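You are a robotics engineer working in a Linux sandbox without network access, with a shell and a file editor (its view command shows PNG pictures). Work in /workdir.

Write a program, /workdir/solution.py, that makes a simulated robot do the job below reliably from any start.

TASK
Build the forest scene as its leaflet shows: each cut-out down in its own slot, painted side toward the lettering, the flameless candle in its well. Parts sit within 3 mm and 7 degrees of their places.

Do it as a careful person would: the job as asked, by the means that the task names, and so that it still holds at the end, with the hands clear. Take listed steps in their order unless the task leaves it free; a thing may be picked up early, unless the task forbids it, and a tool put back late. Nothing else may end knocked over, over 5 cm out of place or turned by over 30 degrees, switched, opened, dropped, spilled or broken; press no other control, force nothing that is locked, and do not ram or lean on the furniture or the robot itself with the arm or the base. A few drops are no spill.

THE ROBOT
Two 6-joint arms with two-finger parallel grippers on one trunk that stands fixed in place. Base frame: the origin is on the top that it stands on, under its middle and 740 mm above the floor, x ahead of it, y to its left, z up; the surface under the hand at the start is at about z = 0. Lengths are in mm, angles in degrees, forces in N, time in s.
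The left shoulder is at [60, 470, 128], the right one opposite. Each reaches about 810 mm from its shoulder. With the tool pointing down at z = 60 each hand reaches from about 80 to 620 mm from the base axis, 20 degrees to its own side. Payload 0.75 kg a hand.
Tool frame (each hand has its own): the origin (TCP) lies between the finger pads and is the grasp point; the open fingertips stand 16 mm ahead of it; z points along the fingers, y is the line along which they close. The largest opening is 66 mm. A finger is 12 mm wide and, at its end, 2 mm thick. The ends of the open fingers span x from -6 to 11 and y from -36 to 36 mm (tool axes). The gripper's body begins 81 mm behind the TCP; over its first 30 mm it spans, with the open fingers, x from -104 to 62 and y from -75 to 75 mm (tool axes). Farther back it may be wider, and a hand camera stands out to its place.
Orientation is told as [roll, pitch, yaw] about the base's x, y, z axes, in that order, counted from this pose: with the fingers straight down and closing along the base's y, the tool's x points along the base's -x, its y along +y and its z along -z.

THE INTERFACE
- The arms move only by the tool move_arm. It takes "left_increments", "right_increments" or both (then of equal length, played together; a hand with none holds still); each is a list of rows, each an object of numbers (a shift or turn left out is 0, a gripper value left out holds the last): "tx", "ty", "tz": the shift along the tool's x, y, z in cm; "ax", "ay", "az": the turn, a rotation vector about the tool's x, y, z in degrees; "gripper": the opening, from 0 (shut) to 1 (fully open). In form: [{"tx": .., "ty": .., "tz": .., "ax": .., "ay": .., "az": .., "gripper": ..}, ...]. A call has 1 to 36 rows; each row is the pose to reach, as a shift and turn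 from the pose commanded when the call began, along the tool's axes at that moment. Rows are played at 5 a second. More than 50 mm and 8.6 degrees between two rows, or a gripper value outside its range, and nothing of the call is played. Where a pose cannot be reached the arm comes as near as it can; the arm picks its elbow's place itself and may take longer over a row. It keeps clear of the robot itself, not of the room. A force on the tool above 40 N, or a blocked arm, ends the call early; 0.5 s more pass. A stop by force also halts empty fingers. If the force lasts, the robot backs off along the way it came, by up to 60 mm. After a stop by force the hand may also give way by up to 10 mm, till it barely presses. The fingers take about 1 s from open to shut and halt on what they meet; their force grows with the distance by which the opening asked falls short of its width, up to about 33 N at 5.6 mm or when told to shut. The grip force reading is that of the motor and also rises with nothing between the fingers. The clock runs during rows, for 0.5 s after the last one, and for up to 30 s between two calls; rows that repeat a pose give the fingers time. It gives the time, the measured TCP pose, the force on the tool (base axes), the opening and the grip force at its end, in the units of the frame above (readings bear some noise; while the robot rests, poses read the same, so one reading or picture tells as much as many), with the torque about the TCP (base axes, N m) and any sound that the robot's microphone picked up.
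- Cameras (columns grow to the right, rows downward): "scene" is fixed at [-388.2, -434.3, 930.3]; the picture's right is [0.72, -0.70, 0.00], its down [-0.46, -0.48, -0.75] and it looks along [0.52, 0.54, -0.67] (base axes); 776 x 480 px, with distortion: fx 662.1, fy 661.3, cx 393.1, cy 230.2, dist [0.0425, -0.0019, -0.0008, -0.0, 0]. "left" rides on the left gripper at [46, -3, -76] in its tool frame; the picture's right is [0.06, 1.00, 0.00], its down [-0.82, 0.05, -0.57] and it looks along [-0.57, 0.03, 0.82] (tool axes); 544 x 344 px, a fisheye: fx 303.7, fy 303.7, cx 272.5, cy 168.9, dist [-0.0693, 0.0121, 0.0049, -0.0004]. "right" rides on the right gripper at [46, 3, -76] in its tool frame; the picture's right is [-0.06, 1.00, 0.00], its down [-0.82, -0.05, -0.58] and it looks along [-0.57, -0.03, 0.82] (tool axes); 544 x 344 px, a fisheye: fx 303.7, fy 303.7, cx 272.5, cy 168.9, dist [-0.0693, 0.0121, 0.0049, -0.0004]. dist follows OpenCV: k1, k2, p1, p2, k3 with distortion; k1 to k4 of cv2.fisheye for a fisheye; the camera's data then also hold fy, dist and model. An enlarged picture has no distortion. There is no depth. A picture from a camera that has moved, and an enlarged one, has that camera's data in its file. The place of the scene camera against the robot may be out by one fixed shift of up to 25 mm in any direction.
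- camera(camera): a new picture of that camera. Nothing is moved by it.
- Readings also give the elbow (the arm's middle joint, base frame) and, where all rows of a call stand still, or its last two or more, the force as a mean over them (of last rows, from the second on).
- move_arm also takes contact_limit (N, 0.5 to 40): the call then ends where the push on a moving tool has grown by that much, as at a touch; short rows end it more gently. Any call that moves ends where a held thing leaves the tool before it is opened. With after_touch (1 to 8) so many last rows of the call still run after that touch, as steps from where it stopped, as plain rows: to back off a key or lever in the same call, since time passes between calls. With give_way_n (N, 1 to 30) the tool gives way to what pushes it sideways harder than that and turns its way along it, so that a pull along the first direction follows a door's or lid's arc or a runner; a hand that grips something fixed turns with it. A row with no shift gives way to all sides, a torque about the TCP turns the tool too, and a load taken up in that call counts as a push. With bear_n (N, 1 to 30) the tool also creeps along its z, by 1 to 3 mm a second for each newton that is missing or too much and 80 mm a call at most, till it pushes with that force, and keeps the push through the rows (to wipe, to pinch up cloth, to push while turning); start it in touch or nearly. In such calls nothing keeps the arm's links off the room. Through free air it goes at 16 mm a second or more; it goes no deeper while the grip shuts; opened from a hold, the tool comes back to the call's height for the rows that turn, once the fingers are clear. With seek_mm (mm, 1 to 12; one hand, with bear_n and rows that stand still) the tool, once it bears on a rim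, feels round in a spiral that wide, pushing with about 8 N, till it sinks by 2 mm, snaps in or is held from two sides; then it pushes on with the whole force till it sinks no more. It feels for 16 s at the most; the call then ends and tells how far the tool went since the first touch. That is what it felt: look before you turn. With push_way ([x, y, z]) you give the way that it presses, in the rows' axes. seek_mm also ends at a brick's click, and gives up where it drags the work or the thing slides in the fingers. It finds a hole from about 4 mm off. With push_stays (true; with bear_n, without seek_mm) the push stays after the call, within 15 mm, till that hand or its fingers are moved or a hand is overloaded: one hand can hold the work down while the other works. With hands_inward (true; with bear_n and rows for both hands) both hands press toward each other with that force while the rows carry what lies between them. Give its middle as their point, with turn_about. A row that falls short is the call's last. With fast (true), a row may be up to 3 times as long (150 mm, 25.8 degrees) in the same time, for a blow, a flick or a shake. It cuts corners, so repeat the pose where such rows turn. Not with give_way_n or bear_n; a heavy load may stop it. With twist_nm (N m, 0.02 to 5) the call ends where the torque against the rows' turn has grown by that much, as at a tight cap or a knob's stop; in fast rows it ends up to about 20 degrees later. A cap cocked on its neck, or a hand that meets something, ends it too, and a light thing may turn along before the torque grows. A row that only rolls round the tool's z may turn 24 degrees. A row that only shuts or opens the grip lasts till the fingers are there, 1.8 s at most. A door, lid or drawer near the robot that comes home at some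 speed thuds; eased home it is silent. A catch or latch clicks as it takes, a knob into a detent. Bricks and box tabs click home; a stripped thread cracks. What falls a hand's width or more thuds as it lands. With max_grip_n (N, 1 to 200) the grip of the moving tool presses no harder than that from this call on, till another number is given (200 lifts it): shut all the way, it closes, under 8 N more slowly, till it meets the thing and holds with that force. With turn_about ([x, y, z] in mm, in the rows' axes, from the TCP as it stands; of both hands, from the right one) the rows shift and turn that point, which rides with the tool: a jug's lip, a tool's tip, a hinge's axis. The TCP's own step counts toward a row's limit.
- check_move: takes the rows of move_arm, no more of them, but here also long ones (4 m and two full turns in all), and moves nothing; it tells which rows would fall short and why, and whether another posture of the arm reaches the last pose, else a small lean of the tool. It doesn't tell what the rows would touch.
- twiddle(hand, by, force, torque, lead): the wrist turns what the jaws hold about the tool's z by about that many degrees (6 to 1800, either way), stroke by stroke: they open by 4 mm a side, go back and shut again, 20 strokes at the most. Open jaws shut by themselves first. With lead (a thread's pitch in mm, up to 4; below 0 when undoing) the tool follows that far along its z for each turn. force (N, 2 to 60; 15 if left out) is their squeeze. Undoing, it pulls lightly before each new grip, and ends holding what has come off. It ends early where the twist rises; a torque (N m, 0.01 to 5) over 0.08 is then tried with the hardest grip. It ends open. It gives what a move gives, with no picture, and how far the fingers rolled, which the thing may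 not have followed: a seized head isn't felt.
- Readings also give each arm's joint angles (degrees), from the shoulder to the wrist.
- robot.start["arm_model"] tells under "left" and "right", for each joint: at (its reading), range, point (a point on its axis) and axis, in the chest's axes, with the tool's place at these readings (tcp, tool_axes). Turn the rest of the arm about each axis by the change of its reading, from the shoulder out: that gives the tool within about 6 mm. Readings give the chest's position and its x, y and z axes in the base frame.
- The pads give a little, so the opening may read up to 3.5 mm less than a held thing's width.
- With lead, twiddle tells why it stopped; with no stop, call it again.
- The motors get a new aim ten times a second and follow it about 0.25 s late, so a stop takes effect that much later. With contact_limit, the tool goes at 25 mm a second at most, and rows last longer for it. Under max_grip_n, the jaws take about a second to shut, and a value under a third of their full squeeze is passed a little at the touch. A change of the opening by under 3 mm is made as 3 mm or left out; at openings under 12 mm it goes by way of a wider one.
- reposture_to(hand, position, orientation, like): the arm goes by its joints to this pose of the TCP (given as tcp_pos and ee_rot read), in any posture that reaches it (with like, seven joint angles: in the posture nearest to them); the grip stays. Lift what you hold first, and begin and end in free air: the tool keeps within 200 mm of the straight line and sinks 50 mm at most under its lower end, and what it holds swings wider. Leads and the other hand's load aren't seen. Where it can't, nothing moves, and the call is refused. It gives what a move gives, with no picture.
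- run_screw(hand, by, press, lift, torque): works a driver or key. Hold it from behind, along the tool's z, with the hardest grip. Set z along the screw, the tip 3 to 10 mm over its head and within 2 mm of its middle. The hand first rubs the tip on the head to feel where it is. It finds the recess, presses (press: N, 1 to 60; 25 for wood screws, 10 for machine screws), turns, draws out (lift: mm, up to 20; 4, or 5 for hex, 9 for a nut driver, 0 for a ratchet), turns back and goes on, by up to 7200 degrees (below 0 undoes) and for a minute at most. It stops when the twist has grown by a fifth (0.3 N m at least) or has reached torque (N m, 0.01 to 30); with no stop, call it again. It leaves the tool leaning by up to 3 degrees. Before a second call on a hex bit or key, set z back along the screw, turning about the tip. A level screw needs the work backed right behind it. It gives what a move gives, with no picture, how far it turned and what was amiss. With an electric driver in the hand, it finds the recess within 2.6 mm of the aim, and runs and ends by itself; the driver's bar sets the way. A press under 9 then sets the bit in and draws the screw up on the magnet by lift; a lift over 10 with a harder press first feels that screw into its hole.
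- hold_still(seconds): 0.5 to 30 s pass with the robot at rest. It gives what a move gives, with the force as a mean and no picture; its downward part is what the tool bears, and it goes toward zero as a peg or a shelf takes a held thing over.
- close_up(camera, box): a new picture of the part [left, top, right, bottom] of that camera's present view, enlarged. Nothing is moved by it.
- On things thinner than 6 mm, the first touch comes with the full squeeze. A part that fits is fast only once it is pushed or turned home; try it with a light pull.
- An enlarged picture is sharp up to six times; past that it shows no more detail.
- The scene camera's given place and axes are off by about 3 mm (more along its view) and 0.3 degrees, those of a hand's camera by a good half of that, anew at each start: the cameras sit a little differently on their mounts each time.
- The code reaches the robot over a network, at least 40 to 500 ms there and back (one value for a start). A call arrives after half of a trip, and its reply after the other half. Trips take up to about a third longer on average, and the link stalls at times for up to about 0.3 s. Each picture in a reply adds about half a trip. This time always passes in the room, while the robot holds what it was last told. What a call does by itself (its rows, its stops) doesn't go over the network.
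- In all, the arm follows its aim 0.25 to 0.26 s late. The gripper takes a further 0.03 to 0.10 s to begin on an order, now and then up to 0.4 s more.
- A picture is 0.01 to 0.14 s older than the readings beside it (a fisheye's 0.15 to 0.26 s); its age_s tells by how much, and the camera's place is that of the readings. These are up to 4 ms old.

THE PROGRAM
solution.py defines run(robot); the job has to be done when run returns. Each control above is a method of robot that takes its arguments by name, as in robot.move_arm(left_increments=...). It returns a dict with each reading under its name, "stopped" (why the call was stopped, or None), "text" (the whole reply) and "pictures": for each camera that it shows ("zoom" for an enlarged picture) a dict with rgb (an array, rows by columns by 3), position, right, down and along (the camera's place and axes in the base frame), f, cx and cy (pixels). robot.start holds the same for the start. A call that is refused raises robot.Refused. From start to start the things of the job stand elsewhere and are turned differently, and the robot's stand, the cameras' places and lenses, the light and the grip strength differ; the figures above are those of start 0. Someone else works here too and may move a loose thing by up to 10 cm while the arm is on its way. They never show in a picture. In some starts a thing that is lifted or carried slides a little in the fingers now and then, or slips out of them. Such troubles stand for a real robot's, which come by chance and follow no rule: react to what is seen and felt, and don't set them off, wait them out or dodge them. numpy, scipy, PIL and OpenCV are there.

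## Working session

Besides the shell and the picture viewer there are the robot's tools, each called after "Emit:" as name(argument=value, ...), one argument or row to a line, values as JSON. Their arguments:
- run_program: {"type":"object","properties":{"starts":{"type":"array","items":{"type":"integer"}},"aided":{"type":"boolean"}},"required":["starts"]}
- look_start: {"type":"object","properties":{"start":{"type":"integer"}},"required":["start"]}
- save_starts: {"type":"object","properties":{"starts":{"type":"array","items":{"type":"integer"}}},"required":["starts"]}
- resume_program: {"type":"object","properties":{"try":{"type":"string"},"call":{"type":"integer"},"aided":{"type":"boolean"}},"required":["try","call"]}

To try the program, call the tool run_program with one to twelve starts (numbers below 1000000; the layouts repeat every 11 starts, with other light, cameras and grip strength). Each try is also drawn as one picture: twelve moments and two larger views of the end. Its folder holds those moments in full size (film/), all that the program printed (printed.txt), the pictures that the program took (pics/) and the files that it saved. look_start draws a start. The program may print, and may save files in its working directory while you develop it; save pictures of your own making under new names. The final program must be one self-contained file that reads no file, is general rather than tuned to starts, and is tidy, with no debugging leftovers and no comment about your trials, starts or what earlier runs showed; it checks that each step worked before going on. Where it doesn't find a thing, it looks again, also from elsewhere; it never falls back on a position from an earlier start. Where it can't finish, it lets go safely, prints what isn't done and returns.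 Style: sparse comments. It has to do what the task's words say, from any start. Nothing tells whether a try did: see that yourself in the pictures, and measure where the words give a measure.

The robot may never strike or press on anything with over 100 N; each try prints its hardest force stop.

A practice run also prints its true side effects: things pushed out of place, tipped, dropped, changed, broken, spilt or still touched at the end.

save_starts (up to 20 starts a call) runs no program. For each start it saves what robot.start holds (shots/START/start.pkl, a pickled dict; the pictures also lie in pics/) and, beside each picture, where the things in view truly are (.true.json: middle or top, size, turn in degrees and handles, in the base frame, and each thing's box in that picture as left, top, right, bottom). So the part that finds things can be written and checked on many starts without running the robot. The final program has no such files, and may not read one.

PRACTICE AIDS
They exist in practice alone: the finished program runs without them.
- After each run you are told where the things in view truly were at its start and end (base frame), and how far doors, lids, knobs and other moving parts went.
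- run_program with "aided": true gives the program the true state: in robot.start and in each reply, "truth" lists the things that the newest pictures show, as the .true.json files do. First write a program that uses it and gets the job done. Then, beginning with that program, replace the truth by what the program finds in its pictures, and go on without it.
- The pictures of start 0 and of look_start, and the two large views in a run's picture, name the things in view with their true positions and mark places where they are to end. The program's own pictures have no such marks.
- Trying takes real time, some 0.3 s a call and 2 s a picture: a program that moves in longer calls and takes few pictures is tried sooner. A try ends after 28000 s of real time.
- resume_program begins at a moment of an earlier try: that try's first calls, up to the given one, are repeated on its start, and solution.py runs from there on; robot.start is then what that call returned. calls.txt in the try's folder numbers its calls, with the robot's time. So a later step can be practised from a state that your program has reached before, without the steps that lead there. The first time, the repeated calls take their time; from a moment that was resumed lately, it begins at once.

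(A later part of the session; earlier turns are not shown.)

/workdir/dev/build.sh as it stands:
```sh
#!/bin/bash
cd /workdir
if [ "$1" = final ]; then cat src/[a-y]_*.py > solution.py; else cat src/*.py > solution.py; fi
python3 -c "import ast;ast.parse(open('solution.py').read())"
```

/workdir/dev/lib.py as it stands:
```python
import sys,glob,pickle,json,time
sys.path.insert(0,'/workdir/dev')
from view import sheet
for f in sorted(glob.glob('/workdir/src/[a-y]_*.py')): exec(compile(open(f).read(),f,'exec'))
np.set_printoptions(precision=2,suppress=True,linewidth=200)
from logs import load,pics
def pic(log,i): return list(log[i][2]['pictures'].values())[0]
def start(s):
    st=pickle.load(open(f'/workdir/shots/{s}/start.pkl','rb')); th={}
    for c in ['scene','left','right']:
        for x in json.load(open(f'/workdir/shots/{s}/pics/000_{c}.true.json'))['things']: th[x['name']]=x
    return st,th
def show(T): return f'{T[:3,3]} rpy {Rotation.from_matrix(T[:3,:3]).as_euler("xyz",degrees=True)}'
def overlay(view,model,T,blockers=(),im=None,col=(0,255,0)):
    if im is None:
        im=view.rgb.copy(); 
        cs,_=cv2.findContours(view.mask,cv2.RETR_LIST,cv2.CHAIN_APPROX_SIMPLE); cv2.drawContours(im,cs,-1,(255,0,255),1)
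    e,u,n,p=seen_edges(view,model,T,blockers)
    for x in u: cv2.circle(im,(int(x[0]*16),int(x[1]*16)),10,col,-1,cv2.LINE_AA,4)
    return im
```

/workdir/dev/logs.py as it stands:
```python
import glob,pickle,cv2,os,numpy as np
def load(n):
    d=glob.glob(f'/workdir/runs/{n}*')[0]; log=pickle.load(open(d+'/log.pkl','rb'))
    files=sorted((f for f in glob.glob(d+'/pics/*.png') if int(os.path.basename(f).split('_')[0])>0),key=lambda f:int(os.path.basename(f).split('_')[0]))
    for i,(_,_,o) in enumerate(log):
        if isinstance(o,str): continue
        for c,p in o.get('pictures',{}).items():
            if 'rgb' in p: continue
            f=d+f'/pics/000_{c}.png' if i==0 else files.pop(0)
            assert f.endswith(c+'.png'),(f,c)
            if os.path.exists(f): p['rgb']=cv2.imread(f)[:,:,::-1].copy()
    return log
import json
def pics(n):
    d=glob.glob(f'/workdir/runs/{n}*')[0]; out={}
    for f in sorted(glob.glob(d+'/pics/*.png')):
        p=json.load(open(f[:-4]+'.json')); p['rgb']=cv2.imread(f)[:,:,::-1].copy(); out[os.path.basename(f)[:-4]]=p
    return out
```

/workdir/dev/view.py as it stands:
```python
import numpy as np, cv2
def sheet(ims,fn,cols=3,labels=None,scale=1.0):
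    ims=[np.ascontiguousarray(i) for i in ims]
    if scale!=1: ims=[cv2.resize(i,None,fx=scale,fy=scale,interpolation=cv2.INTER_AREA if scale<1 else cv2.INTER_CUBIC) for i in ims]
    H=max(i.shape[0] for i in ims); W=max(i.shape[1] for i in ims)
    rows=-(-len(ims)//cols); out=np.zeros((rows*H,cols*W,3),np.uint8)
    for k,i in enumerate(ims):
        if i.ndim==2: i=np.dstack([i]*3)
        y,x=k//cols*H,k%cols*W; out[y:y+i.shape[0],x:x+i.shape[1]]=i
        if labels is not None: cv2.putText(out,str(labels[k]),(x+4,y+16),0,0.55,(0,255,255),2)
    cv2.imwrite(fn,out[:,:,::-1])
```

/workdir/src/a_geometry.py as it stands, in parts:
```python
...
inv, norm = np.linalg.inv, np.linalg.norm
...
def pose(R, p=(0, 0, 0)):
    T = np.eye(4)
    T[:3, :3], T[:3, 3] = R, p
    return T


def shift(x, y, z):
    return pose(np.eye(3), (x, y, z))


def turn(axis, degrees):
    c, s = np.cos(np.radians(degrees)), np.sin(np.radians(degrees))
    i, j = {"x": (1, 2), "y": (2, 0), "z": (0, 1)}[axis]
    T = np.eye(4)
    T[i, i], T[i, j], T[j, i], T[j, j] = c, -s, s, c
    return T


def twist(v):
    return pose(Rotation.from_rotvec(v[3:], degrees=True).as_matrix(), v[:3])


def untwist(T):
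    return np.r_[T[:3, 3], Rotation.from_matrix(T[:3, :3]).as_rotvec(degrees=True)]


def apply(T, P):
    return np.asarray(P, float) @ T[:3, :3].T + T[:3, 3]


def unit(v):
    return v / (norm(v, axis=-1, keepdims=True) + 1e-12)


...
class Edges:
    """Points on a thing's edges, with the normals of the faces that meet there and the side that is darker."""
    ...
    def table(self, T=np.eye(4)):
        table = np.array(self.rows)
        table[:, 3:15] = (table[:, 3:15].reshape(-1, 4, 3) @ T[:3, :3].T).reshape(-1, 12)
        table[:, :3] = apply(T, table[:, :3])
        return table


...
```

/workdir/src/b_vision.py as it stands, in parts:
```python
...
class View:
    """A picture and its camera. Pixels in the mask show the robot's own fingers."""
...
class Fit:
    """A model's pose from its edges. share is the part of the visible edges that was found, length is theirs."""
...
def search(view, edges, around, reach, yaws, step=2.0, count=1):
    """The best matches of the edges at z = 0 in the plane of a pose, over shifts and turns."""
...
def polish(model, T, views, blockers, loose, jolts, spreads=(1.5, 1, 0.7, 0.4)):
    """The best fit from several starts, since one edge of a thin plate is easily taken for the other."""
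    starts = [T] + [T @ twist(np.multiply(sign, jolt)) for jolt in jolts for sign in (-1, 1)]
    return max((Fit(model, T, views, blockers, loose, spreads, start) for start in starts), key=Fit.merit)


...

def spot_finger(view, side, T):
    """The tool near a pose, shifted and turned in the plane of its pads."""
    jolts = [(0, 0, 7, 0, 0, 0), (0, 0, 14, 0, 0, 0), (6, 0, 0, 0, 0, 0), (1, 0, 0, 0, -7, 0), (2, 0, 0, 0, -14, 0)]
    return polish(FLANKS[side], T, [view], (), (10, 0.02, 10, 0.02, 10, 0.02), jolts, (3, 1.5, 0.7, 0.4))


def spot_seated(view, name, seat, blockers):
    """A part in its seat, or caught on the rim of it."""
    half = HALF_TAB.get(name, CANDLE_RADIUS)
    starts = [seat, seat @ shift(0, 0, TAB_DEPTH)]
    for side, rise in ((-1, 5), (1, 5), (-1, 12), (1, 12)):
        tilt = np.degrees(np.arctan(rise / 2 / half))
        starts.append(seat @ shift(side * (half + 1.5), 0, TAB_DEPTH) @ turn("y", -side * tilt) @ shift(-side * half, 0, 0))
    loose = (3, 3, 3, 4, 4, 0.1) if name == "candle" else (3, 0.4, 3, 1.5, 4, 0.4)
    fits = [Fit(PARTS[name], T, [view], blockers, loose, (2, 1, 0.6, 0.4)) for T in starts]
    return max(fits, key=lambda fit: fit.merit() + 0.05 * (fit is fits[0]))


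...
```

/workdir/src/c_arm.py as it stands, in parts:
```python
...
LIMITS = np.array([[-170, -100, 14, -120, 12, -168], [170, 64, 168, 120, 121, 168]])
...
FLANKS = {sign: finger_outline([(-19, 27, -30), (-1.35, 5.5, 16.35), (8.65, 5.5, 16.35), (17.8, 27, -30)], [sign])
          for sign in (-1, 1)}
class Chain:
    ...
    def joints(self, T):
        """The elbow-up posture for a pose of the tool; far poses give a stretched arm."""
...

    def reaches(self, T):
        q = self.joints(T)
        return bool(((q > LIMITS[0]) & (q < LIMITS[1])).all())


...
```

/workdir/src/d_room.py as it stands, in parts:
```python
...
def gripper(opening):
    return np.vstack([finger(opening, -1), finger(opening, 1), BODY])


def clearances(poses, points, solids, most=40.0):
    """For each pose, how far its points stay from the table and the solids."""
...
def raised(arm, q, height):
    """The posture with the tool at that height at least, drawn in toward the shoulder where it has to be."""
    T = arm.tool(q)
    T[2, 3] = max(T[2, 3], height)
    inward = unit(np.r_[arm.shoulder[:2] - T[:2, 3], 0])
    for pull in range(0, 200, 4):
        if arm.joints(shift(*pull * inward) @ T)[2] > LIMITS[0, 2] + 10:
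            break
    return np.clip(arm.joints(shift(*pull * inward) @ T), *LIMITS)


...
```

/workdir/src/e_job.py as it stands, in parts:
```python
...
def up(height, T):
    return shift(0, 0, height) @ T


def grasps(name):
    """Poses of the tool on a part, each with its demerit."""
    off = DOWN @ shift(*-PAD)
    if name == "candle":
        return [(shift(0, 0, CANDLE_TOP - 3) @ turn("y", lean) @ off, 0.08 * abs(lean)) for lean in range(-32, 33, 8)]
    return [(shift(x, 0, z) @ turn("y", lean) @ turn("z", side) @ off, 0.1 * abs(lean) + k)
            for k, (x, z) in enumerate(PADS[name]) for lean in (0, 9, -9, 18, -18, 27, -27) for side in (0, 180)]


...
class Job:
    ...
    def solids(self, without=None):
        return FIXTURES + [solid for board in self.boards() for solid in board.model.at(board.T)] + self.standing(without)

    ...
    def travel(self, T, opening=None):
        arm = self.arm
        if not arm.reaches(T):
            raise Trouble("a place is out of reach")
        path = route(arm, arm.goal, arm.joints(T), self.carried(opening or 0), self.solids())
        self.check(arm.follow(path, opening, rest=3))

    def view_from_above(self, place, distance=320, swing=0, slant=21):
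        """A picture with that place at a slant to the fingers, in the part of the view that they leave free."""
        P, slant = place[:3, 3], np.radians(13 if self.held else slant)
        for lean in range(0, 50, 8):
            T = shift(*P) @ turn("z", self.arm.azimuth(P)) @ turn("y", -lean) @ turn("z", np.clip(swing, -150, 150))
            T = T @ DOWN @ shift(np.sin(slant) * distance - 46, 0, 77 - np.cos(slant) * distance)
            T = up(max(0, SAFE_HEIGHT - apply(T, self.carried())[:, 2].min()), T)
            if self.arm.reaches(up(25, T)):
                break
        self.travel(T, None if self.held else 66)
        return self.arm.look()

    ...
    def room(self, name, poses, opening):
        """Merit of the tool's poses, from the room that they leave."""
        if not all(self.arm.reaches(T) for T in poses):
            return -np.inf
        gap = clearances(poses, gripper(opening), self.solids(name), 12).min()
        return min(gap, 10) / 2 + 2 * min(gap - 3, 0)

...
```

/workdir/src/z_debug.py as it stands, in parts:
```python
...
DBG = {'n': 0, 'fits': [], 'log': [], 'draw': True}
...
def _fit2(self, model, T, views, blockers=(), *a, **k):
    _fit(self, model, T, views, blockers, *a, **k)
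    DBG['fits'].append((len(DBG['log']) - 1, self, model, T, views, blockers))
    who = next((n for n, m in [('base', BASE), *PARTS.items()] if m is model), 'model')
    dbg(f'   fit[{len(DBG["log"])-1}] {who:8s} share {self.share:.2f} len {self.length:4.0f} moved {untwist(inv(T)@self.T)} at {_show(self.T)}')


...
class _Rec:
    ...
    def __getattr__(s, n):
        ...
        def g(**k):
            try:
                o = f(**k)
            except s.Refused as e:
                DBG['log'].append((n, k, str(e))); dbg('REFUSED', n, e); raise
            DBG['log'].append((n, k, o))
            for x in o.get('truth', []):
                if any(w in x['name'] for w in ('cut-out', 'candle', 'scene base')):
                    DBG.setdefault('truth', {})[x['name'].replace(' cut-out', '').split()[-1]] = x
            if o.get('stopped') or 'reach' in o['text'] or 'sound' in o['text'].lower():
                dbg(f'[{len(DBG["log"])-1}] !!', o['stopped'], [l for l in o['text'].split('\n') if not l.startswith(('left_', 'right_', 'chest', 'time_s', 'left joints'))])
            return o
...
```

```bash
cd /workdir && python3 - <<'E'
p='src/z_debug.py'; s=open(p).read()
s=s.replace("    DBG['fits'].append((len","    if __name__ == 'replay':\n        DBG['fits'].append((len")
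s=s.replace("            DBG['log'].append((n, k, o))\n","            DBG['log'].append((n, k, {**o, 'pictures': {c: {a: b for a, b in p.items() if a != 'rgb'} for c, p in o.get('pictures', {}).items()}}))\n")
open(p,'w').write(s)
E
for s in 0 3 6 7 9 10; do echo == $s; grep -E "gauge seen|at 18|home seen|review seen|TROUBLE|DROPPED" runs/019_start$s/debug.txt | sed 's/ base \[.*//; s/F \[[^]]*\]//' | cut -c1-150 | head -34; done
```

```text
== 0
[32] gauge seen 0.95 1.0 [ -0.19  -0.00   0.34  -0.00   0.05   0.00]  T 72 10 foot 167 tilt 0
[38] at 18 [  1.23   1.41  18.98  -0.46  -0.02   0.41]  T 3 2 foot 9 tilt 5
[48] TROUBLE the mountain does not go home  
[55] gauge seen 0.94 1.0 [ -2.12  -0.02  -8.95   0.01   1.16  -0.01]  T 76 10 foot 160 tilt 1
[61] at 18 [  1.44   1.16  20.28  -1.28   0.10  -0.22]  T 4 3 foot 22 tilt 5
[78] home seen [ -4.96  -2.05   4.84  -0.31   0.42  -0.20]  T -4 -1 foot -12 tilt 5
[84] review seen mountain 0.86 [  0.23  -0.09   0.23   2.17  -0.23  -0.03]  T -0 -2 foot -12 tilt 2
[101] at 18 [ -1.11  -2.30  23.77   1.55   0.24   0.14]  T -1 -4 foot 22 tilt 2
[109] home seen [  0.22  -0.34   2.65  -0.08   0.19  -0.24]  T -0 0 foot -12 tilt 1
[116] review seen candle 0.65 [ -0.43  -0.49   1.05   0.09   0.07   0.00]  T -0 0 foot -12 tilt 0
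[128] gauge seen 0.93 1.0 [  0.23  -0.00  -1.80  -0.00  -0.24  -0.00]  T 102 41 foot 149 tilt 27
[135] at 18 [  0.47  -3.09  19.48   0.17   0.07  -0.40]  T 1 -5 foot 17 tilt 8
[156] home seen [  1.29  -1.23   3.02  -0.09  -0.34  -0.44]  T 1 -0 foot -12 tilt 1
[162] review seen forest 0.9 [  0.47  -0.29   0.11  -0.46  -0.47  -0.04]  T 1 -0 foot -12 tilt 0
[175] gauge seen 0.9 1.0 [ -0.61   0.00  -1.68   0.00   0.50  -0.00]  T 138 82 foot 179 tilt 1
[182] at 18 [ -0.89   1.68  24.54   1.38  -0.06   0.33]  T 9 -1 foot 22 tilt 13
[196] home seen [ -0.94   0.27   1.69   0.03  -0.07  -0.01]  T -0 -1 foot -12 tilt 1
[202] review seen fir 0.8 [ -0.16  -0.11  -0.19   0.00  -0.28  -0.07]  T 0 0 foot -12 tilt 0
[214] gauge seen 0.94 1.0 [ -1.03   0.00  -0.45   0.00   0.81  -0.00]  T 15 76 foot 189 tilt 18
[221] at 18 [  0.26  -1.17  20.89   1.29   0.12   0.14]  T 4 -4 foot 21 tilt 10
[235] home seen [ -0.85   0.55   1.86  -0.11   0.26   0.22]  T -0 -0 foot -12 tilt 1
[242] review seen cabin 0.74 [ -0.67   0.00  -0.09   0.28   0.04  -0.01]  T -0 -0 foot -12 tilt 0
[254] gauge seen 0.92 1.0 [  0.12  -0.00  -2.73  -0.00   0.51   0.00]  T 117 122 foot 202 tilt 0
[261] at 18 [ -0.39  -1.84  22.32  -0.21  -0.06  -0.18]  T 6 -2 foot 23 tilt 10
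[272] home seen [ -0.03   0.24   1.24   0.02  -0.00   0.19]  T 4 0 foot -12 tilt 1
[278] review seen moose 0.77 [  0.01   0.07   0.23   0.17  -0.17   0.11]  T 3 -0 foot -12 tilt 0
[289] gauge seen 0.93 1.0 [ -0.45  -0.00  -2.10  -0.00  -0.07  -0.00]  T 32 117 foot 212 tilt 0
[296] at 18 [ -0.53   0.90  19.88   0.61  -0.14  -0.06]  T -5 2 foot 20 tilt 13
[305] home seen [ -0.25   0.01   0.39   0.03  -0.03  -0.18]  T -1 1 foot -12 tilt 1
[312] review seen bear 0.73 [  0.22  -0.03  -0.33  -0.03   0.24   0.04]  T -1 0 foot -12 tilt 0
== 3
[28] gauge seen 0.89 1.0 [  0.20  -0.00  -0.60  -0.00   0.11  -0.00]  T -56 -184 foot 167 tilt 1
[34] at 18 [  0.00  -0.54  22.32   0.94  -0.01  -0.48]  T 3 -2 foot 23 tilt 5
[43] home seen [ -0.21   0.77   0.82  -0.11   0.22  -0.05]  T -1 1 foot -12 tilt 0
[49] review seen mountain 0.88 [ -0.39   0.09  -0.07   0.01   0.23   0.06]  T -1 1 foot -12 tilt 0
[65] at 18 [ -2.80  -1.68  24.30   0.07  -0.04   0.32]  T -3 -2 foot 23 tilt 0
[74] home seen [ -0.87  -0.53   3.29   0.09   0.16  -0.20]  T -1 1 foot -12 tilt 0
[81] review seen candle 0.63 [ -0.82  -0.20   1.45   0.79   0.20   0.00]  T -1 1 foot -12 tilt 0
[93] gauge seen 0.9 1.0 [ -0.72   0.00   0.74   0.00   0.18   0.00]  T -21 -136 foot 155 tilt 18
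[99] at 18 [ -1.47   0.31  22.72  -0.06  -0.12   0.02]  T 1 1 foot 19 tilt 6
[108] home seen [  0.34   0.91   2.31   0.28   0.19  -0.22]  T -0 1 foot -12 tilt 0
[114] review seen forest 0.92 [  0.41  -0.10   0.33  -0.39  -0.16   0.03]  T 1 1 foot -12 tilt 0
[126] gauge seen 0.86 1.0 [ -0.40   0.00   0.86   0.00   0.14   0.00]  T 7 -110 foot 181 tilt 1
[132] at 18 [ -2.72  -1.23  20.29  -0.79   0.17   0.57]  T 6 -0 foot 17 tilt 13
[146] home seen [ -0.39   0.26   2.60  -0.01   0.29  -0.16]  T -1 1 foot -12 tilt 0
[152] review seen fir 0.82 [ -0.14  -0.13   1.12   0.60   0.25  -0.13]  T -1 1 foot -12 tilt 0
[164] gauge seen 0.86 1.0 [ -0.43   0.00   0.80   0.00   0.29  -0.00]  T -105 -107 foot 192 tilt 18
[170] at 18 [  0.07  -2.23  21.27  -0.73   0.33  -0.01]  T 3 -1 foot 21 tilt 9
[180] home seen [ -0.37   0.78   2.31  -0.03   0.07  -0.22]  T -1 1 foot -12 tilt 0
[186] review seen cabin 0.75 [ -0.55   0.05   0.24   0.07  -0.08  -0.04]  T -1 1 foot -12 tilt 0
[197] gauge seen 0.84 1.0 [ -0.65  -0.00  -1.55  -0.00   0.10   0.00]  T -19 -74 foot 200 tilt 19
[204] at 18 [ -1.48  -1.06  22.57  -0.13   0.28   0.11]  T 6 -1 foot 22 tilt 11
[218] home seen [ -0.28   0.43   1.48   0.21   0.20   0.20]  T 3 0 foot -12 tilt 0
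[225] review seen moose 0.74 [ -0.22  -0.10  -0.31   0.16   0.06   0.01]  T 3 0 foot -12 tilt 0
[237] gauge seen 0.86 1.0 [ -1.25  -0.00  -1.26  -0.00   0.50  -0.00]  T -101 -82 foot 214 tilt 0
[243] at 18 [ -0.41  -1.36  20.99  -0.54  -0.17   0.08]  T 0 -1 foot 22 tilt 12
[252] home seen [ -0.03   0.65   1.92  -0.05   0.16  -0.12]  T -2 1 foot -12 tilt 1
[258] review seen bear 0.71 [ -0.53  -0.02   0.15  -0.04   0.21   0.01]  T -2 1 foot -12 tilt 0
== 6
[28] gauge seen 0.95 1.0 [ -1.46  -0.00  -0.64  -0.00  -0.02   0.00]  T 119 34 foot 166 tilt 0
[34] at 18 [ -1.43   2.89  21.98  -0.95   0.24  -0.20]  T -4 4 foot 20 tilt 5
[43] home seen [  0.49  -0.51   1.33  -0.28  -0.01  -0.19]  T 0 -1 foot -12 tilt 0
[49] review seen mountain 0.84 [  0.33  -0.18   0.19   0.13  -0.14  -0.01]  T 1 0 foot -12 tilt 0
[54] TROUBLE the candle is not where it was  
[74] at 18 [ -0.07   0.34  21.59   0.02   0.63   0.04]  T 0 -0 foot 20 tilt 0
[81] home seen [ -0.06   0.39   3.07   0.07   0.38  -0.07]  T 0 -2 foot -12 tilt 0
[88] review seen candle 0.65 [  0.09  -0.60   1.01   0.15  -0.19  -0.00]  T 0 -2 foot -12 tilt 0
[100] gauge seen 0.94 1.0 [ -0.50  -0.00   0.50  -0.00   0.07  -0.00]  T 146 62 foot 151 tilt 27
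[107] at 18 [ -2.43   0.18  18.13  -0.26   0.25  -0.29]  T -0 1 foot 18 tilt 7
[127] home seen [  2.41  -0.20   2.85   0.01  -0.33  -0.14]  T 1 -0 foot -12 tilt 1
[133] review seen forest 0.92 [  0.40  -0.29  -0.05  -0.48  -0.31   0.07]  T 1 1 foot -12 tilt 0
[145] gauge seen 0.91 0.99 [ -0.30   0.00  -2.73   0.00   0.24  -0.00]  T 181 104 foot 179 tilt 0
[151] at 18 [  1.77   0.29  21.53  -0.58   0.36  -0.42]  T 10 -0 foot 19 tilt 13
[161] home seen [  2.72  -0.37   2.57  -0.07  -0.53  -0.20]  T 1 -0 foot -12 tilt 2
[167] review seen fir 0.78 [ -0.42  -0.06   0.01   0.27   0.22  -0.01]  T -1 0 foot -12 tilt 0
[178] gauge seen 0.92 1.0 [  0.64   0.00   1.37   0.00   0.51  -0.00]  T 58 94 foot 193 tilt 18
[185] at 18 [  0.21   1.86  20.69  -0.59  -0.03   0.09]  T 4 0 foot 21 tilt 9
[196] home seen [  0.41   0.31   2.19   0.23  -0.11  -0.14]  T 0 -1 foot -12 tilt 1
[203] review seen cabin 0.78 [  0.07  -0.05   0.01   0.22  -0.17  -0.04]  T 0 -1 foot -12 tilt 0
[215] gauge seen 0.88 1.0 [ -1.83  -0.00  -1.02  -0.00   0.29   0.00]  T 152 137 foot 202 tilt 9
[221] at 18 [ -0.39  -2.54  22.53  -0.31  -0.11  -0.76]  T 5 -2 foot 22 tilt 10
[231] home seen [  0.99  -0.59   1.51  -0.13   0.02   0.20]  T 3 0 foot -12 tilt 1
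[237] review seen moose 0.76 [  0.34  -0.03  -0.04  -0.27  -0.24   0.04]  T 3 0 foot -12 tilt 0
[248] gauge seen 0.92 1.0 [ -2.13  -0.00  -0.89  -0.00   0.21  -0.00]  T 75 141 foot 214 tilt 0
[255] at 18 [  0.18  -0.34  20.52   0.46  -0.23  -0.30]  T 1 -0 foot 22 tilt 13
[267] home seen [  0.85  -0.33   0.50  -0.07  -0.15  -0.01]  T -2 -0 foot -12 tilt 1
[274] review seen bear 0.72 [ -0.18  -0.02   0.32  -0.23  -0.08   0.06]  T -2 -0 foot -12 tilt 0
== 7
[30] gauge seen 0.94 1.0 [ -0.95  -0.00   1.31  -0.00  -0.01   0.00]  T 73 -6 foot 169 tilt 0
[36] at 18 [ -1.30   2.25  19.80  -0.86   0.20   0.19]  T -3 3 foot 14 tilt 5
[47] home seen [  1.36  -0.30   5.70  -0.12  -0.76   0.07]  T 0 -0 foot -12 tilt 0
[53] review seen mountain 0.69 [  0.23  -0.03  -1.09  -0.39  -0.22  -0.34]  T 0 -0 foot -12 tilt 0
[71] at 18 [ -1.08   1.43  20.78   1.30   0.16   0.55]  T -1 0 foot 19 tilt 1
[79] home seen [  0.44   0.67   3.01  -0.25   0.07   0.02]  T 0 -1 foot -12 tilt 1
[86] review seen candle 0.65 [  0.56  -1.07   1.72   0.31  -0.81  -0.00]  T 0 -1 foot -12 tilt 0
[100] gauge seen 0.93 0.51 [-17.61   0.00  -1.86   0.00   7.05   0.00]  T 112 38 foot 137 tilt 34
[100] TROUBLE the forest is not seen in the fingers  
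[106] gauge seen 0.93 0.46 [-15.64  -0.00  -2.95  -0.00   6.11  -0.00]  T 111 38 foot 136 tilt 34
[106] TROUBLE the forest is not seen in the fingers  
[112] gauge seen 0.93 0.47 [-16.64   0.00  -1.88   0.00   6.55   0.00]  T 111 39 foot 137 tilt 34
[112] TROUBLE the forest is not seen in the fingers  
[118] gauge seen 0.92 0.43 [ -4.10   0.00   4.04   0.00   4.23   0.00]  T 112 38 foot 135 tilt 34
[118] TROUBLE the forest is not seen in the fingers  
[124] gauge seen 0.92 0.47 [-16.09  -0.00  -3.47  -0.00   6.32  -0.00]  T 112 40 foot 136 tilt 34
[124] TROUBLE the forest is not seen in the fingers  
[130] gauge seen 0.94 0.47 [-17.15   0.00  -3.70   0.00   6.91   0.00]  T 110 39 foot 135 tilt 34
[130] TROUBLE the forest is not seen in the fingers  
[136] gauge seen 0.92 0.45 [ -0.61  -0.00   4.24  -0.00   1.67  -0.00]  T 113 39 foot 132 tilt 34
[136] TROUBLE the forest is not seen in the fingers  
[142] gauge seen 0.93 0.55 [ -8.60  -0.00 -14.24  -0.00   2.41  -0.00]  T 109 38 foot 136 tilt 34
[142] TROUBLE the forest is not seen in the fingers  
[148] gauge seen 0.92 0.46 [-17.05   0.00  -4.16   0.00   6.94   0.00]  T 110 39 foot 135 tilt 34
[148] TROUBLE the forest is not seen in the fingers  
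[154] gauge seen 0.92 0.47 [-17.02  -0.00  -4.63  -0.00   6.92  -0.00]  T 110 39 foot 135 tilt 34
[154] TROUBLE the forest is not seen in the fingers  
[160] gauge seen 0.91 0.42 [ -2.30   0.00   4.07   0.00   2.86   0.00]  T 112 40 foot 134 tilt 34
[160] TROUBLE the forest is not seen in the fingers  
[166] gauge seen 0.92 0.44 [ -2.81  -0.00   3.84  -0.00   3.26  -0.00]  T 112 40 foot 134 tilt 34
[166] TROUBLE the forest is not seen in the fingers  
[172] gauge seen 0.93 0.48 [-16.14   0.00  -3.85   0.00   6.44   0.00]  T 111 39 foot 135 tilt 34
[172] TROUBLE the forest is not seen in the fingers  
[178] gauge seen 0.93 0.48 [ -6.07  -0.00 -13.10  -0.00   1.03  -0.00]  T 110 39 foot 136 tilt 34
== 9
[32] gauge seen 0.93 1.0 [ -0.14  -0.00  -3.73  -0.00  -0.24  -0.00]  T 57 -195 foot 164 tilt 1
[39] at 18 [ -1.14  -0.53  20.91   0.09  -0.02   0.11]  T -2 -1 foot 12 tilt 5
[53] TROUBLE the mountain does not go home  
[60] gauge seen 0.93 1.0 [  1.09   0.01 -12.00  -0.00   0.17   0.00]  T 55 -193 foot 154 tilt 1
[67] at 18 [ -2.86   0.69  22.16   0.18  -0.04   0.04]  T -4 -0 foot 22 tilt 5
[84] home seen [ -0.42   0.36   2.39   0.06   0.04  -0.06]  T 1 -0 foot -12 tilt 1
[91] review seen mountain 0.87 [  0.20   0.00  -0.18  -0.07  -0.07  -0.01]  T 0 1 foot -12 tilt 0
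[115] at 18 [  0.17   0.60  23.87   0.22   0.25   0.06]  T 1 0 foot 23 tilt 0
[134] home seen [ -0.67   0.24   1.70  -0.17   0.10  -0.09]  T -0 0 foot -11 tilt 1
[141] review seen candle 0.63 [ -0.42   0.07   1.80   0.53  -0.09   0.00]  T -0 0 foot -12 tilt 0
[155] gauge seen 0.92 1.0 [ -0.71   0.00   0.36   0.00  -0.01   0.00]  T 85 -150 foot 151 tilt 26
[162] at 18 [ -1.10   0.43  19.04  -0.32   0.06   0.17]  T 2 0 foot 13 tilt 9
[176] home seen [ -1.79  -0.46   3.38  -0.10   0.39  -0.11]  T -0 0 foot -12 tilt 1
[183] review seen forest 0.92 [ -0.27  -0.24  -0.29  -0.80  -0.13   0.06]  T -0 0 foot -12 tilt 0
[198] gauge seen 0.9 1.0 [  0.36  -0.00  -0.94  -0.00  -0.49   0.00]  T 118 -122 foot 180 tilt 1
[205] at 18 [ -0.76   0.10  22.70  -0.24   0.18   0.05]  T -9 1 foot 20 tilt 13
[215] home seen [ -2.42   0.58   2.14  -0.15   0.26   0.04]  T -1 1 foot -12 tilt 2
== 10
[28] gauge seen 0.94 1.0 [ -0.51  -0.00  -0.02  -0.00  -0.05   0.00]  T -67 -160 foot 169 tilt 0
[34] at 18 [  2.79  -0.76  20.61   0.43   0.10  -0.46]  T -1 -3 foot 22 tilt 5
[43] home seen [ -1.08   0.30   0.08  -0.02   0.17   0.04]  T -1 -1 foot -12 tilt 2
[49] review seen mountain 0.88 [  0.03  -0.01  -0.07  -0.00   0.04   0.14]  T -0 0 foot -12 tilt 0
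[58] TROUBLE the arm was stopped on its way  
[66] TROUBLE the arm was stopped on its way  
[86] at 18 [ -3.60   0.15  27.19  -0.64   0.27   0.28]  T -4 -1 foot 26 tilt 1
[96] home seen [  0.27   0.24   3.73   0.17   0.15  -0.34]  T -1 -0 foot -11 tilt 1
[103] review seen candle 0.65 [ -0.55  -0.14   1.53   0.55  -0.08   0.00]  T -1 -0 foot -12 tilt 0
[117] gauge seen 0.92 1.0 [ -0.10  -0.00  -0.41  -0.00  -0.68  -0.00]  T -29 -106 foot 156 tilt 17
[123] at 18 [ -0.09   1.60  22.47  -0.20  -0.05  -0.15]  T 2 3 foot 19 tilt 7
[138] home seen [  1.08  -0.22   2.05   0.05  -0.12  -0.07]  T 1 0 foot -12 tilt 1
[144] review seen forest 0.91 [  0.68  -0.32  -0.24  -0.53  -0.28  -0.01]  T 0 -1 foot -12 tilt 0
[156] gauge seen 0.87 0.99 [ -0.13   0.00   1.56   0.00   0.13   0.00]  T -0 -80 foot 183 tilt 1
[162] at 18 [ -1.15   1.94  24.51  -0.30  -0.34   0.31]  T 7 1 foot 21 tilt 13
[177] home seen [ -0.12   0.07   2.16  -0.05   0.04   0.37]  T 0 0 foot -12 tilt 1
[183] review seen fir 0.8 [ -0.42  -0.25   0.32   0.08   0.05  -0.05]  T -0 -1 foot -12 tilt 0
[195] gauge seen 0.93 1.0 [ -0.04   0.00   0.08   0.00   0.37  -0.00]  T -113 -77 foot 192 tilt 18
[201] at 18 [  0.23   1.20  20.10  -0.43  -0.40  -0.64]  T 3 1 foot 20 tilt 9
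[222] home seen [ -0.80   0.06   2.10   0.15   0.30  -0.04]  T -1 -0 foot -12 tilt 0
[228] review seen cabin 0.75 [ -0.77  -0.02  -0.09   0.04   0.02   0.01]  T -1 -0 foot -12 tilt 0
[240] gauge seen 0.87 1.0 [ -1.01  -0.00  -2.29  -0.00   0.42  -0.00]  T -30 -47 foot 200 tilt 9
[246] at 18 [ -4.92   0.51  21.23   0.32  -0.23  -0.14]  T 2 0 foot 22 tilt 10
```

```bash
cd /workdir && grep -v "fit\[" runs/019_start10/debug.txt | sed -n '/==== candle/,/at 18/p' | cut -c1-420; grep -n "candle" runs/019_start10/debug.txt | sed -n '28,45p' | cut -c1-200; ls runs/019_start10/pics | sed -n '30,70p' | grep png | tr '\n' ' '
```

```text
[52] ==== candle grasp [  5.57   0.00  29.73] [  0.00  16.00   0.00] cpu 0.7 F [-6, 26, -10] 
[58] !! stopped in row 3 (left hand): the force on the tool passed its limit at 40 N (the readings are from after the stop); the commanded pose is now the measured one ['stops so far: 1, the hardest at 40 N', 'stopped in row 3 (left hand): the force on the tool passed its limit at 40 N (the readings are from after the stop); the commanded pose is now the measured one']
[58] TROUBLE the arm was stopped on its way F [1, -6, 1] 
[61] ==== candle grasp [  5.57   0.00  29.73] [  0.00  16.00   0.00] cpu 0.7 F [-8, 26, -11] 
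[66] !! stopped in row 3 (left hand): the force on the tool passed its limit at 40 N (the readings are from after the stop); the commanded pose is now the measured one ['stops so far: 2, the hardest at 40 N', 'stopped in row 3 (left hand): the force on the tool passed its limit at 40 N (the readings are from after the stop); the commanded pose is now the measured one']
[66] TROUBLE the arm was stopped on its way F [-6, 17, -2] 
[69] ==== candle grasp [  5.57   0.00  29.73] [  0.00  16.00   0.00] cpu 0.7 F [-4, 14, -4] 
[83] board base 0.92 F [6, -14, 8] 
[86] hold 1.0 [ -0.79   0.28   3.70  -0.00  -0.32   0.01] F [0, -2, 7] 
[86] at 18 [ -3.60   0.15  27.19  -0.64   0.27   0.28] F [0, -2, 7] T -4 -1 foot 26 tilt 1 base [160.0, 173.0] 117.0
246:   fit[50] candle   share 0.43 len  135 moved [  2.81   3.07   0.19   0.02  -0.03   0.00] at [152.81 387.07   0.19] [  0.02  -0.03   0.00]
247:   fit[50] candle   share 0.48 len  142 moved [  1.43   9.52   0.74  -0.11   0.05   0.00] at [ -2.57 -14.48   0.74] [ -0.11   0.05   0.00]
248:   fit[50] candle   share 0.36 len  135 moved [  6.69   0.28   0.52   0.03  -0.00  -0.00] at [460.69 238.28   0.52] [  0.03  -0.00  -0.00]
249:   fit[52] candle   share 0.93 len  138 moved [  0.27  -3.16   2.52  -0.15  -0.11   0.00] at [202.50 -139.88   2.52] [ -0.15  -0.11   0.00]
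250:   fit[52] candle   share 0.36 len   88 moved [  3.10   2.40  -0.05  -0.05   0.04   0.00] at [ 55.34 -174.32  -0.05] [ -0.05   0.04  -0.00]
251:   fit[52] candle   share 0.58 len  130 moved [ -8.37  -1.46   0.11  -0.13  -0.01  -0.00] at [247.86 -266.17   0.11] [ -0.13  -0.01  -0.00]
252:   fit[52] candle   share 0.39 len  135 moved [ -1.08  -2.67   0.01  -0.01  -0.02   0.00] at [325.15 -11.38   0.01] [ -0.01  -0.02   0.00]
253:   fit[52] candle   share 0.50 len  133 moved [ -0.64   6.77   0.26   0.04  -0.03  -0.00] at [327.60 -85.95   0.26] [  0.04  -0.03  -0.00]
254:   fit[52] candle   share 0.62 len  107 moved [  2.97  -1.15  -1.45  -0.00   0.03  -0.00] at [235.21 -45.87  -1.45] [ -0.00   0.03  -0.00]
255:   fit[52] candle   share 0.38 len   74 moved [ -2.74  -1.26   0.94  -0.00   0.03   0.00] at [145.49 -63.98   0.94] [ -0.00   0.03   0.00]
256:   fit[52] candle   share 0.38 len  133 moved [ -1.02  -3.70   0.59   0.08  -0.04   0.00] at [253.22 -242.42   0.59] [  0.08  -0.04  -0.00]
257:   fit[52] candle   share 0.34 len  133 moved [  5.08  -4.25  -0.18  -0.00   0.06  -0.00] at [233.32 -192.97  -0.18] [ -0.00   0.06  -0.00]
258:   fit[52] candle   share 0.52 len   77 moved [ -5.54  -3.93   1.05  -0.00   0.02  -0.00] at [ 44.70 -78.65   1.05] [ -0.00   0.02  -0.00]
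259:   fit[52] candle   share 0.34 len   71 moved [ -0.82  -5.60   0.66   0.01  -0.01   0.00] at [121.41 -254.31   0.66] [  0.01  -0.01   0.00]
260:   fit[52] candle   share 0.37 len  140 moved [ -4.09  -3.06   1.86   0.01  -0.03   0.00] at [238.14 -107.78   1.86] [  0.01  -0.03   0.00]
261:   fit[52] candle   share 0.37 len  138 moved [  5.71  -1.72  -0.61   0.01  -0.02   0.00] at [161.94 -160.43  -0.61] [  0.01  -0.02   0.00]
262:   fit[52] candle   share 0.20 len   55 moved [ -2.60   4.35  -0.15  -0.01  -0.00  -0.00] at [249.63 -18.36  -0.15] [ -0.01  -0.00  -0.00]
263:   fit[52] candle   share 0.27 len   97 moved [  5.17  -2.02  -0.12   0.01   0.00  -0.00] at [133.40 -226.73  -0.12] [  0.01   0.00  -0.00]
026_left.png 033_right.png 034_zoom.png 035_zoom.png 037_left.png 038_zoom.png 041_left.png 042_zoom.png 045_left.png 046_zoom.png 051_left.png 052_zoom.png 059_left.png 060_zoom.png 061_zoom.png 062_scene.png 065_left.png 069_left.png 071_left.png 079_left.png 081_left.png 
```

```bash
cd /workdir && cat > /tmp/t3.py <<'E'
exec(open('/workdir/dev/lib.py').read())
rows=[]
for d in sorted(glob.glob('runs/01[6-9]_*')):
    try: log=pickle.load(open(d+'/log.pkl','rb'))
    except Exception: continue
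    r=[(o['left_joint angles'][3],norm(o['left_ft_force'])) for n,k,o in log if not isinstance(o,str) and 'left_ft_force' in o and n=='move_arm' and o['left_width']>8]
    r=np.array(r)
    print(d,[ (a,int(r[(r[:,0]>=a)&(r[:,0]<a+10),1].max(initial=0))) for a in range(10,110,10)])
E
python3 /tmp/t3.py
```

```text
runs/016_start1 [(10, 0), (20, 0), (30, 0), (40, 0), (50, 0), (60, 21), (70, 0), (80, 0), (90, 0), (100, 0)]
runs/016_start6 [(10, 0), (20, 0), (30, 0), (40, 0), (50, 23), (60, 0), (70, 0), (80, 0), (90, 0), (100, 0)]
runs/017_start1 [(10, 0), (20, 0), (30, 12), (40, 20), (50, 0), (60, 22), (70, 18), (80, 7), (90, 7), (100, 12)]
runs/017_start2 [(10, 0), (20, 0), (30, 33), (40, 11), (50, 22), (60, 19), (70, 18), (80, 7), (90, 0), (100, 14)]
runs/017_start3 [(10, 0), (20, 0), (30, 29), (40, 29), (50, 0), (60, 20), (70, 15), (80, 15), (90, 5), (100, 12)]
runs/017_start6 [(10, 0), (20, 0), (30, 0), (40, 0), (50, 23), (60, 0), (70, 17), (80, 0), (90, 0), (100, 13)]
runs/018_start10 [(10, 0), (20, 34), (30, 38), (40, 33), (50, 0), (60, 22), (70, 21), (80, 10), (90, 9), (100, 14)]
runs/018_start2 [(10, 0), (20, 0), (30, 27), (40, 33), (50, 21), (60, 21), (70, 18), (80, 7), (90, 0), (100, 13)]
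runs/018_start7 [(10, 0), (20, 0), (30, 0), (40, 24), (50, 26), (60, 21), (70, 0), (80, 0), (90, 14), (100, 14)]
runs/018_start8 [(10, 0), (20, 0), (30, 10), (40, 19), (50, 0), (60, 19), (70, 15), (80, 15), (90, 15), (100, 12)]
runs/018_start9 [(10, 0), (20, 0), (30, 0), (40, 16), (50, 22), (60, 23), (70, 0), (80, 0), (90, 14), (100, 14)]
runs/019_start0 [(10, 0), (20, 26), (30, 31), (40, 26), (50, 12), (60, 11), (70, 0), (80, 17), (90, 14), (100, 14)]
runs/019_start3 [(10, 0), (20, 7), (30, 28), (40, 0), (50, 18), (60, 8), (70, 16), (80, 14), (90, 4), (100, 13)]
runs/019_start6 [(10, 0), (20, 0), (30, 0), (40, 29), (50, 25), (60, 9), (70, 18), (80, 15), (90, 15), (100, 13)]
runs/019_start7 [(10, 0), (20, 0), (30, 0), (40, 0), (50, 0), (60, 16), (70, 5), (80, 17), (90, 13), (100, 14)]
```

```bash
cd /workdir && python3 - <<'E'
p='src/b_vision.py'; s=open(p).read()
old=s[s.index("def spot_finger"):s.index("def spot_seated")]
new='''def spot_finger(view, side, T):
    """The tool near a pose, shifted and turned in the plane of its pads."""
    flank, loose = shift(0, side * 5.5, 0) @ turn("x", -side * 90), (10, 0.02, 10, 0.02, 10, 0.02)
    edges = Edges(FLANKS[side].edges).table(inv(flank))
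    edges[:, [2, 5]] = 0
    edges[:, 3:6] = unit(edges[:, 3:6])
    hits = [hit @ inv(flank) for hit in search(view, edges, T @ flank, 50, range(-30, 31, 3), 1.5, 6)]
    fit = max((Fit(FLANKS[side], hit, [view], (), loose, (3, 1.5, 0.7)) for hit in hits + [T]), key=Fit.merit)
    return polish(FLANKS[side], fit.T, [view], (), loose, [(0, 0, 4, 0, 0, 0), (0, 0, 9, 0, 0, 0)], (3, 1.5, 0.7, 0.4))


'''
s=s.replace(old,new); open(p,'w').write(s)
p='src/c_arm.py'; s=open(p).read()
s=s.replace('''    def reaches(self, T):
        q = self.joints(T)
        return bool(((q > LIMITS[0]) & (q < LIMITS[1])).all())
''','''    def bend(self, T):
        """The elbow's angle for a pose, or 0 where it is out of reach. A stretched arm feels forces that are not there."""
        q = self.joints(T)
        return q[2] * ((q > LIMITS[0]) & (q < LIMITS[1])).all()
''')
open(p,'w').write(s)
p='src/d_room.py'; s=open(p).read()
s=s.replace("[2] > LIMITS[0, 2] + 10:","[2] > min(q[2] - 1, 42):")
open(p,'w').write(s)
p='src/e_job.py'; s=open(p).read()
s=s.replace("        if not arm.reaches(T):","        if not arm.bend(T):")
s=s.replace("            if self.arm.reaches(up(25, T)):","            if self.arm.bend(T) > 45:")
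s=s.replace('''        if not all(self.arm.reaches(T) for T in poses):
            return -np.inf
        gap = clearances(poses, gripper(opening), self.solids(name), 12).min()
        return min(gap, 10) / 2 + 2 * min(gap - 3, 0)''','''        bend = min(self.arm.bend(T) for T in poses)
        if not bend:
            return -np.inf
        gap = clearances(poses, gripper(opening), self.solids(name), 12).min()
        return min(gap, 10) / 2 + 2 * min(gap - 3, 0) + 0.15 * min(bend - 50, 0)''')
s=s.replace("for lean in range(-32, 33, 8)]","for lean in range(-48, 49, 8)]")
open(p,'w').write(s)
E
grep -n reaches src/*.py; cat > dev/bench_gauge.py <<'E'
exec(open('/workdir/dev/lib.py').read())
import re
rng=np.random.default_rng(0)
for run in sys.argv[1:]:
    log=load(run); d=glob.glob(f'/workdir/runs/{run}*')[0]; L=open(d+'/debug.txt').read().split('\n'); n=0
    for j,l in enumerate(L):
        m=re.match(r'\[(\d+)\] gauge seen',l)
        if not m: continue
        i=int(m[1]); n+=1
        if n>7: break
        fits=[x for x in L[:j] if x.startswith(f'   fit[{i}]')]
        def P(x):
            v=[float(t) for t in re.findall(r'-?\d+\.\d+',x.split(' at ')[1])]; return pose(Rotation.from_euler('xyz',v[3:],degrees=True).as_matrix(),v[:3])
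        best=max((x for x in fits if ' model ' in x),key=lambda x:float(x.split('share')[1].split()[0]))
        T=P(best); v=View(pic(log,i)); side=1 if apply(inv(T),v.eye)[1]>0 else -1
        out=[]
        for k in range(4):
            T0=T@twist(np.array([rng.uniform(-20,20),0,rng.uniform(-10,30),0,rng.uniform(-15,15),0]))
            t=time.time(); f=spot_finger(v,side,T0); e=untwist(inv(T)@f.T); out.append(f'{f.share:.2f} {e[0]:5.1f} {e[2]:5.1f} {e[4]:5.1f} |')
        print(run,i,*out,'%.2f'%(time.time()-t))
E
python3 dev/bench_gauge.py 019_start0 019_start3 019_start6 019_start7
```

```text
019_start0 32 1.00  -0.0   0.0  -0.0 | 1.00  -0.0  -0.0  -0.0 | 1.00  -0.0  -0.0  -0.0 | 1.00  -0.0   0.0  -0.0 | 0.10
019_start0 55 1.00  -0.0  -0.0   0.0 | 1.00  -0.0  -0.0  -0.0 | 1.00  -0.0  -0.0  -0.0 | 1.00  -0.0  -0.0  -0.0 | 0.10
019_start0 128 1.00  -0.0  -0.0  -0.0 | 1.00  -0.0  -0.0  -0.0 | 1.00  -0.0  -0.0  -0.0 | 1.00  -0.0  -0.0   0.0 | 0.11
019_start0 175 1.00  -0.0  -0.0   0.0 | 1.00  -0.0  -0.0  -0.0 | 1.00  -0.0  -0.0  -0.0 | 1.00  -0.0   0.0  -0.0 | 0.10
019_start0 214 1.00   0.0  -0.0   0.0 | 1.00   0.0  -0.0   0.0 | 1.00   0.0  -0.0  -0.0 | 1.00   0.0  -0.0   0.0 | 0.10
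019_start0 254 1.00  -0.0   0.0   0.0 | 1.00  -0.0  -0.0   0.0 | 1.00   0.0  -0.0   0.0 | 1.00   0.0  -0.0   0.0 | 0.10
019_start0 289 1.00   0.0   0.0   0.0 | 1.00  -0.0   0.0  -0.0 | 1.00  -0.0   0.0  -0.0 | 1.00   0.0   0.0   0.0 | 0.10
019_start3 28 1.00   0.0  -0.0   0.0 | 1.00   0.0  -0.0   0.0 | 1.00   0.0  -0.0   0.0 | 1.00   0.0  -0.0   0.0 | 0.10
019_start3 93 1.00   0.0  -0.0   0.0 | 1.00   0.0  -0.0   0.0 | 1.00   0.0  -0.0   0.0 | 1.00   0.0  -0.0  -0.0 | 0.11
019_start3 126 1.00   0.0   0.0  -0.0 | 1.00   0.0   0.0  -0.0 | 1.00   0.0   0.0  -0.0 | 1.00   0.0  -0.0  -0.0 | 0.11
019_start3 164 1.00  -0.0  -0.0  -0.0 | 1.00  -0.0  -0.0  -0.0 | 1.00  -0.0  -0.0  -0.0 | 1.00  -0.0  -0.0  -0.0 | 0.11
019_start3 197 1.00  -0.0  -0.0  -0.0 | 1.00  -0.0  -0.0  -0.0 | 1.00  -0.0  -0.0  -0.0 | 1.00  -0.0  -0.0  -0.0 | 0.11
019_start3 237 1.00   0.0   0.0  -0.0 | 1.00   0.0   0.0   0.0 | 1.00   0.0   0.0  -0.0 | 1.00   0.0   0.0  -0.0 | 0.10
019_start6 28 1.00   0.0   0.0  -0.0 | 1.00   0.0   0.0  -0.0 | 1.00   0.0   0.0  -0.0 | 1.00   0.0   0.0  -0.0 | 0.10
019_start6 100 1.00   0.0  -0.0   0.0 | 1.00  -0.0  -0.0  -0.0 | 1.00   0.0  -0.0  -0.0 | 1.00  -0.0  -0.0  -0.0 | 0.10
019_start6 145 0.99  -0.0   0.0  -0.0 | 0.99  -0.0   0.0  -0.0 | 0.99  -0.0   0.0  -0.0 | 0.99  -0.0   0.0  -0.0 | 0.10
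019_start6 178 1.00  -0.0   0.0  -0.0 | 1.00  -0.0   0.0  -0.0 | 1.00  -0.0   0.0   0.0 | 1.00  -0.0   0.0  -0.0 | 0.10
019_start6 215 1.00   0.0  -0.0   0.0 | 1.00   0.0  -0.0   0.0 | 1.00   0.0  -0.0   0.0 | 1.00   0.0  -0.0   0.0 | 0.10
019_start6 248 1.00  -0.0  -0.0  -0.0 | 1.00  -0.0  -0.0  -0.0 | 1.00  -0.0  -0.0  -0.0 | 1.00  -0.0  -0.0  -0.0 | 0.10
019_start7 30 1.00   0.0   0.0  -0.0 | 1.00   0.0  -0.0   0.0 | 1.00   0.0   0.0   0.0 | 1.00   0.0  -0.0   0.0 | 0.10
019_start7 100 1.00  -6.4 -16.3  -0.2 | 1.00  -6.4 -16.3  -0.2 | 1.00  -6.4 -16.3  -0.2 | 1.00  -6.4 -16.3  -0.2 | 0.10
019_start7 106 1.00  -6.1 -15.1  -1.2 | 1.00  -6.1 -15.1  -1.2 | 1.00  -6.1 -15.1  -1.2 | 1.00  -6.1 -15.1  -1.2 | 0.10
019_start7 112 1.00  -6.5 -16.2  -0.7 | 1.00  -6.5 -16.2  -0.7 | 1.00  -6.5 -16.2  -0.7 | 1.00  -6.5 -16.2  -0.7 | 0.10
019_start7 118 1.00 -16.4 -17.4  -3.0 | 1.00 -16.4 -17.4  -3.0 | 1.00 -16.4 -17.4  -3.0 | 1.00 -16.4 -17.4  -3.0 | 0.10
019_start7 124 1.00  -5.8 -14.7  -1.0 | 1.00  -5.8 -14.7  -1.0 | 1.00  -5.8 -14.7  -1.0 | 1.00  -5.8 -14.7  -1.0 | 0.10
019_start7 130 1.00  -5.7 -14.5  -0.4 | 1.00  -5.7 -14.5  -0.4 | 1.00  -5.7 -14.5  -0.4 | 1.00  -5.7 -14.5  -0.4 | 0.10
```

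```bash
cd /workdir && python3 dev/mock.py 2>&1 | tail -8; dev/build.sh
```

```text
The forest scene is built.
(184, 160, -36) ok 7 134 463 4.5
The forest scene is built.
(115, 198, 147) ok 7 125 405 4.8
The forest scene is built.
(136, 209, -50) ok 7 133 462 4.9
The forest scene is built.
(177, 212, -38) ok 7 134 464 5.0
```

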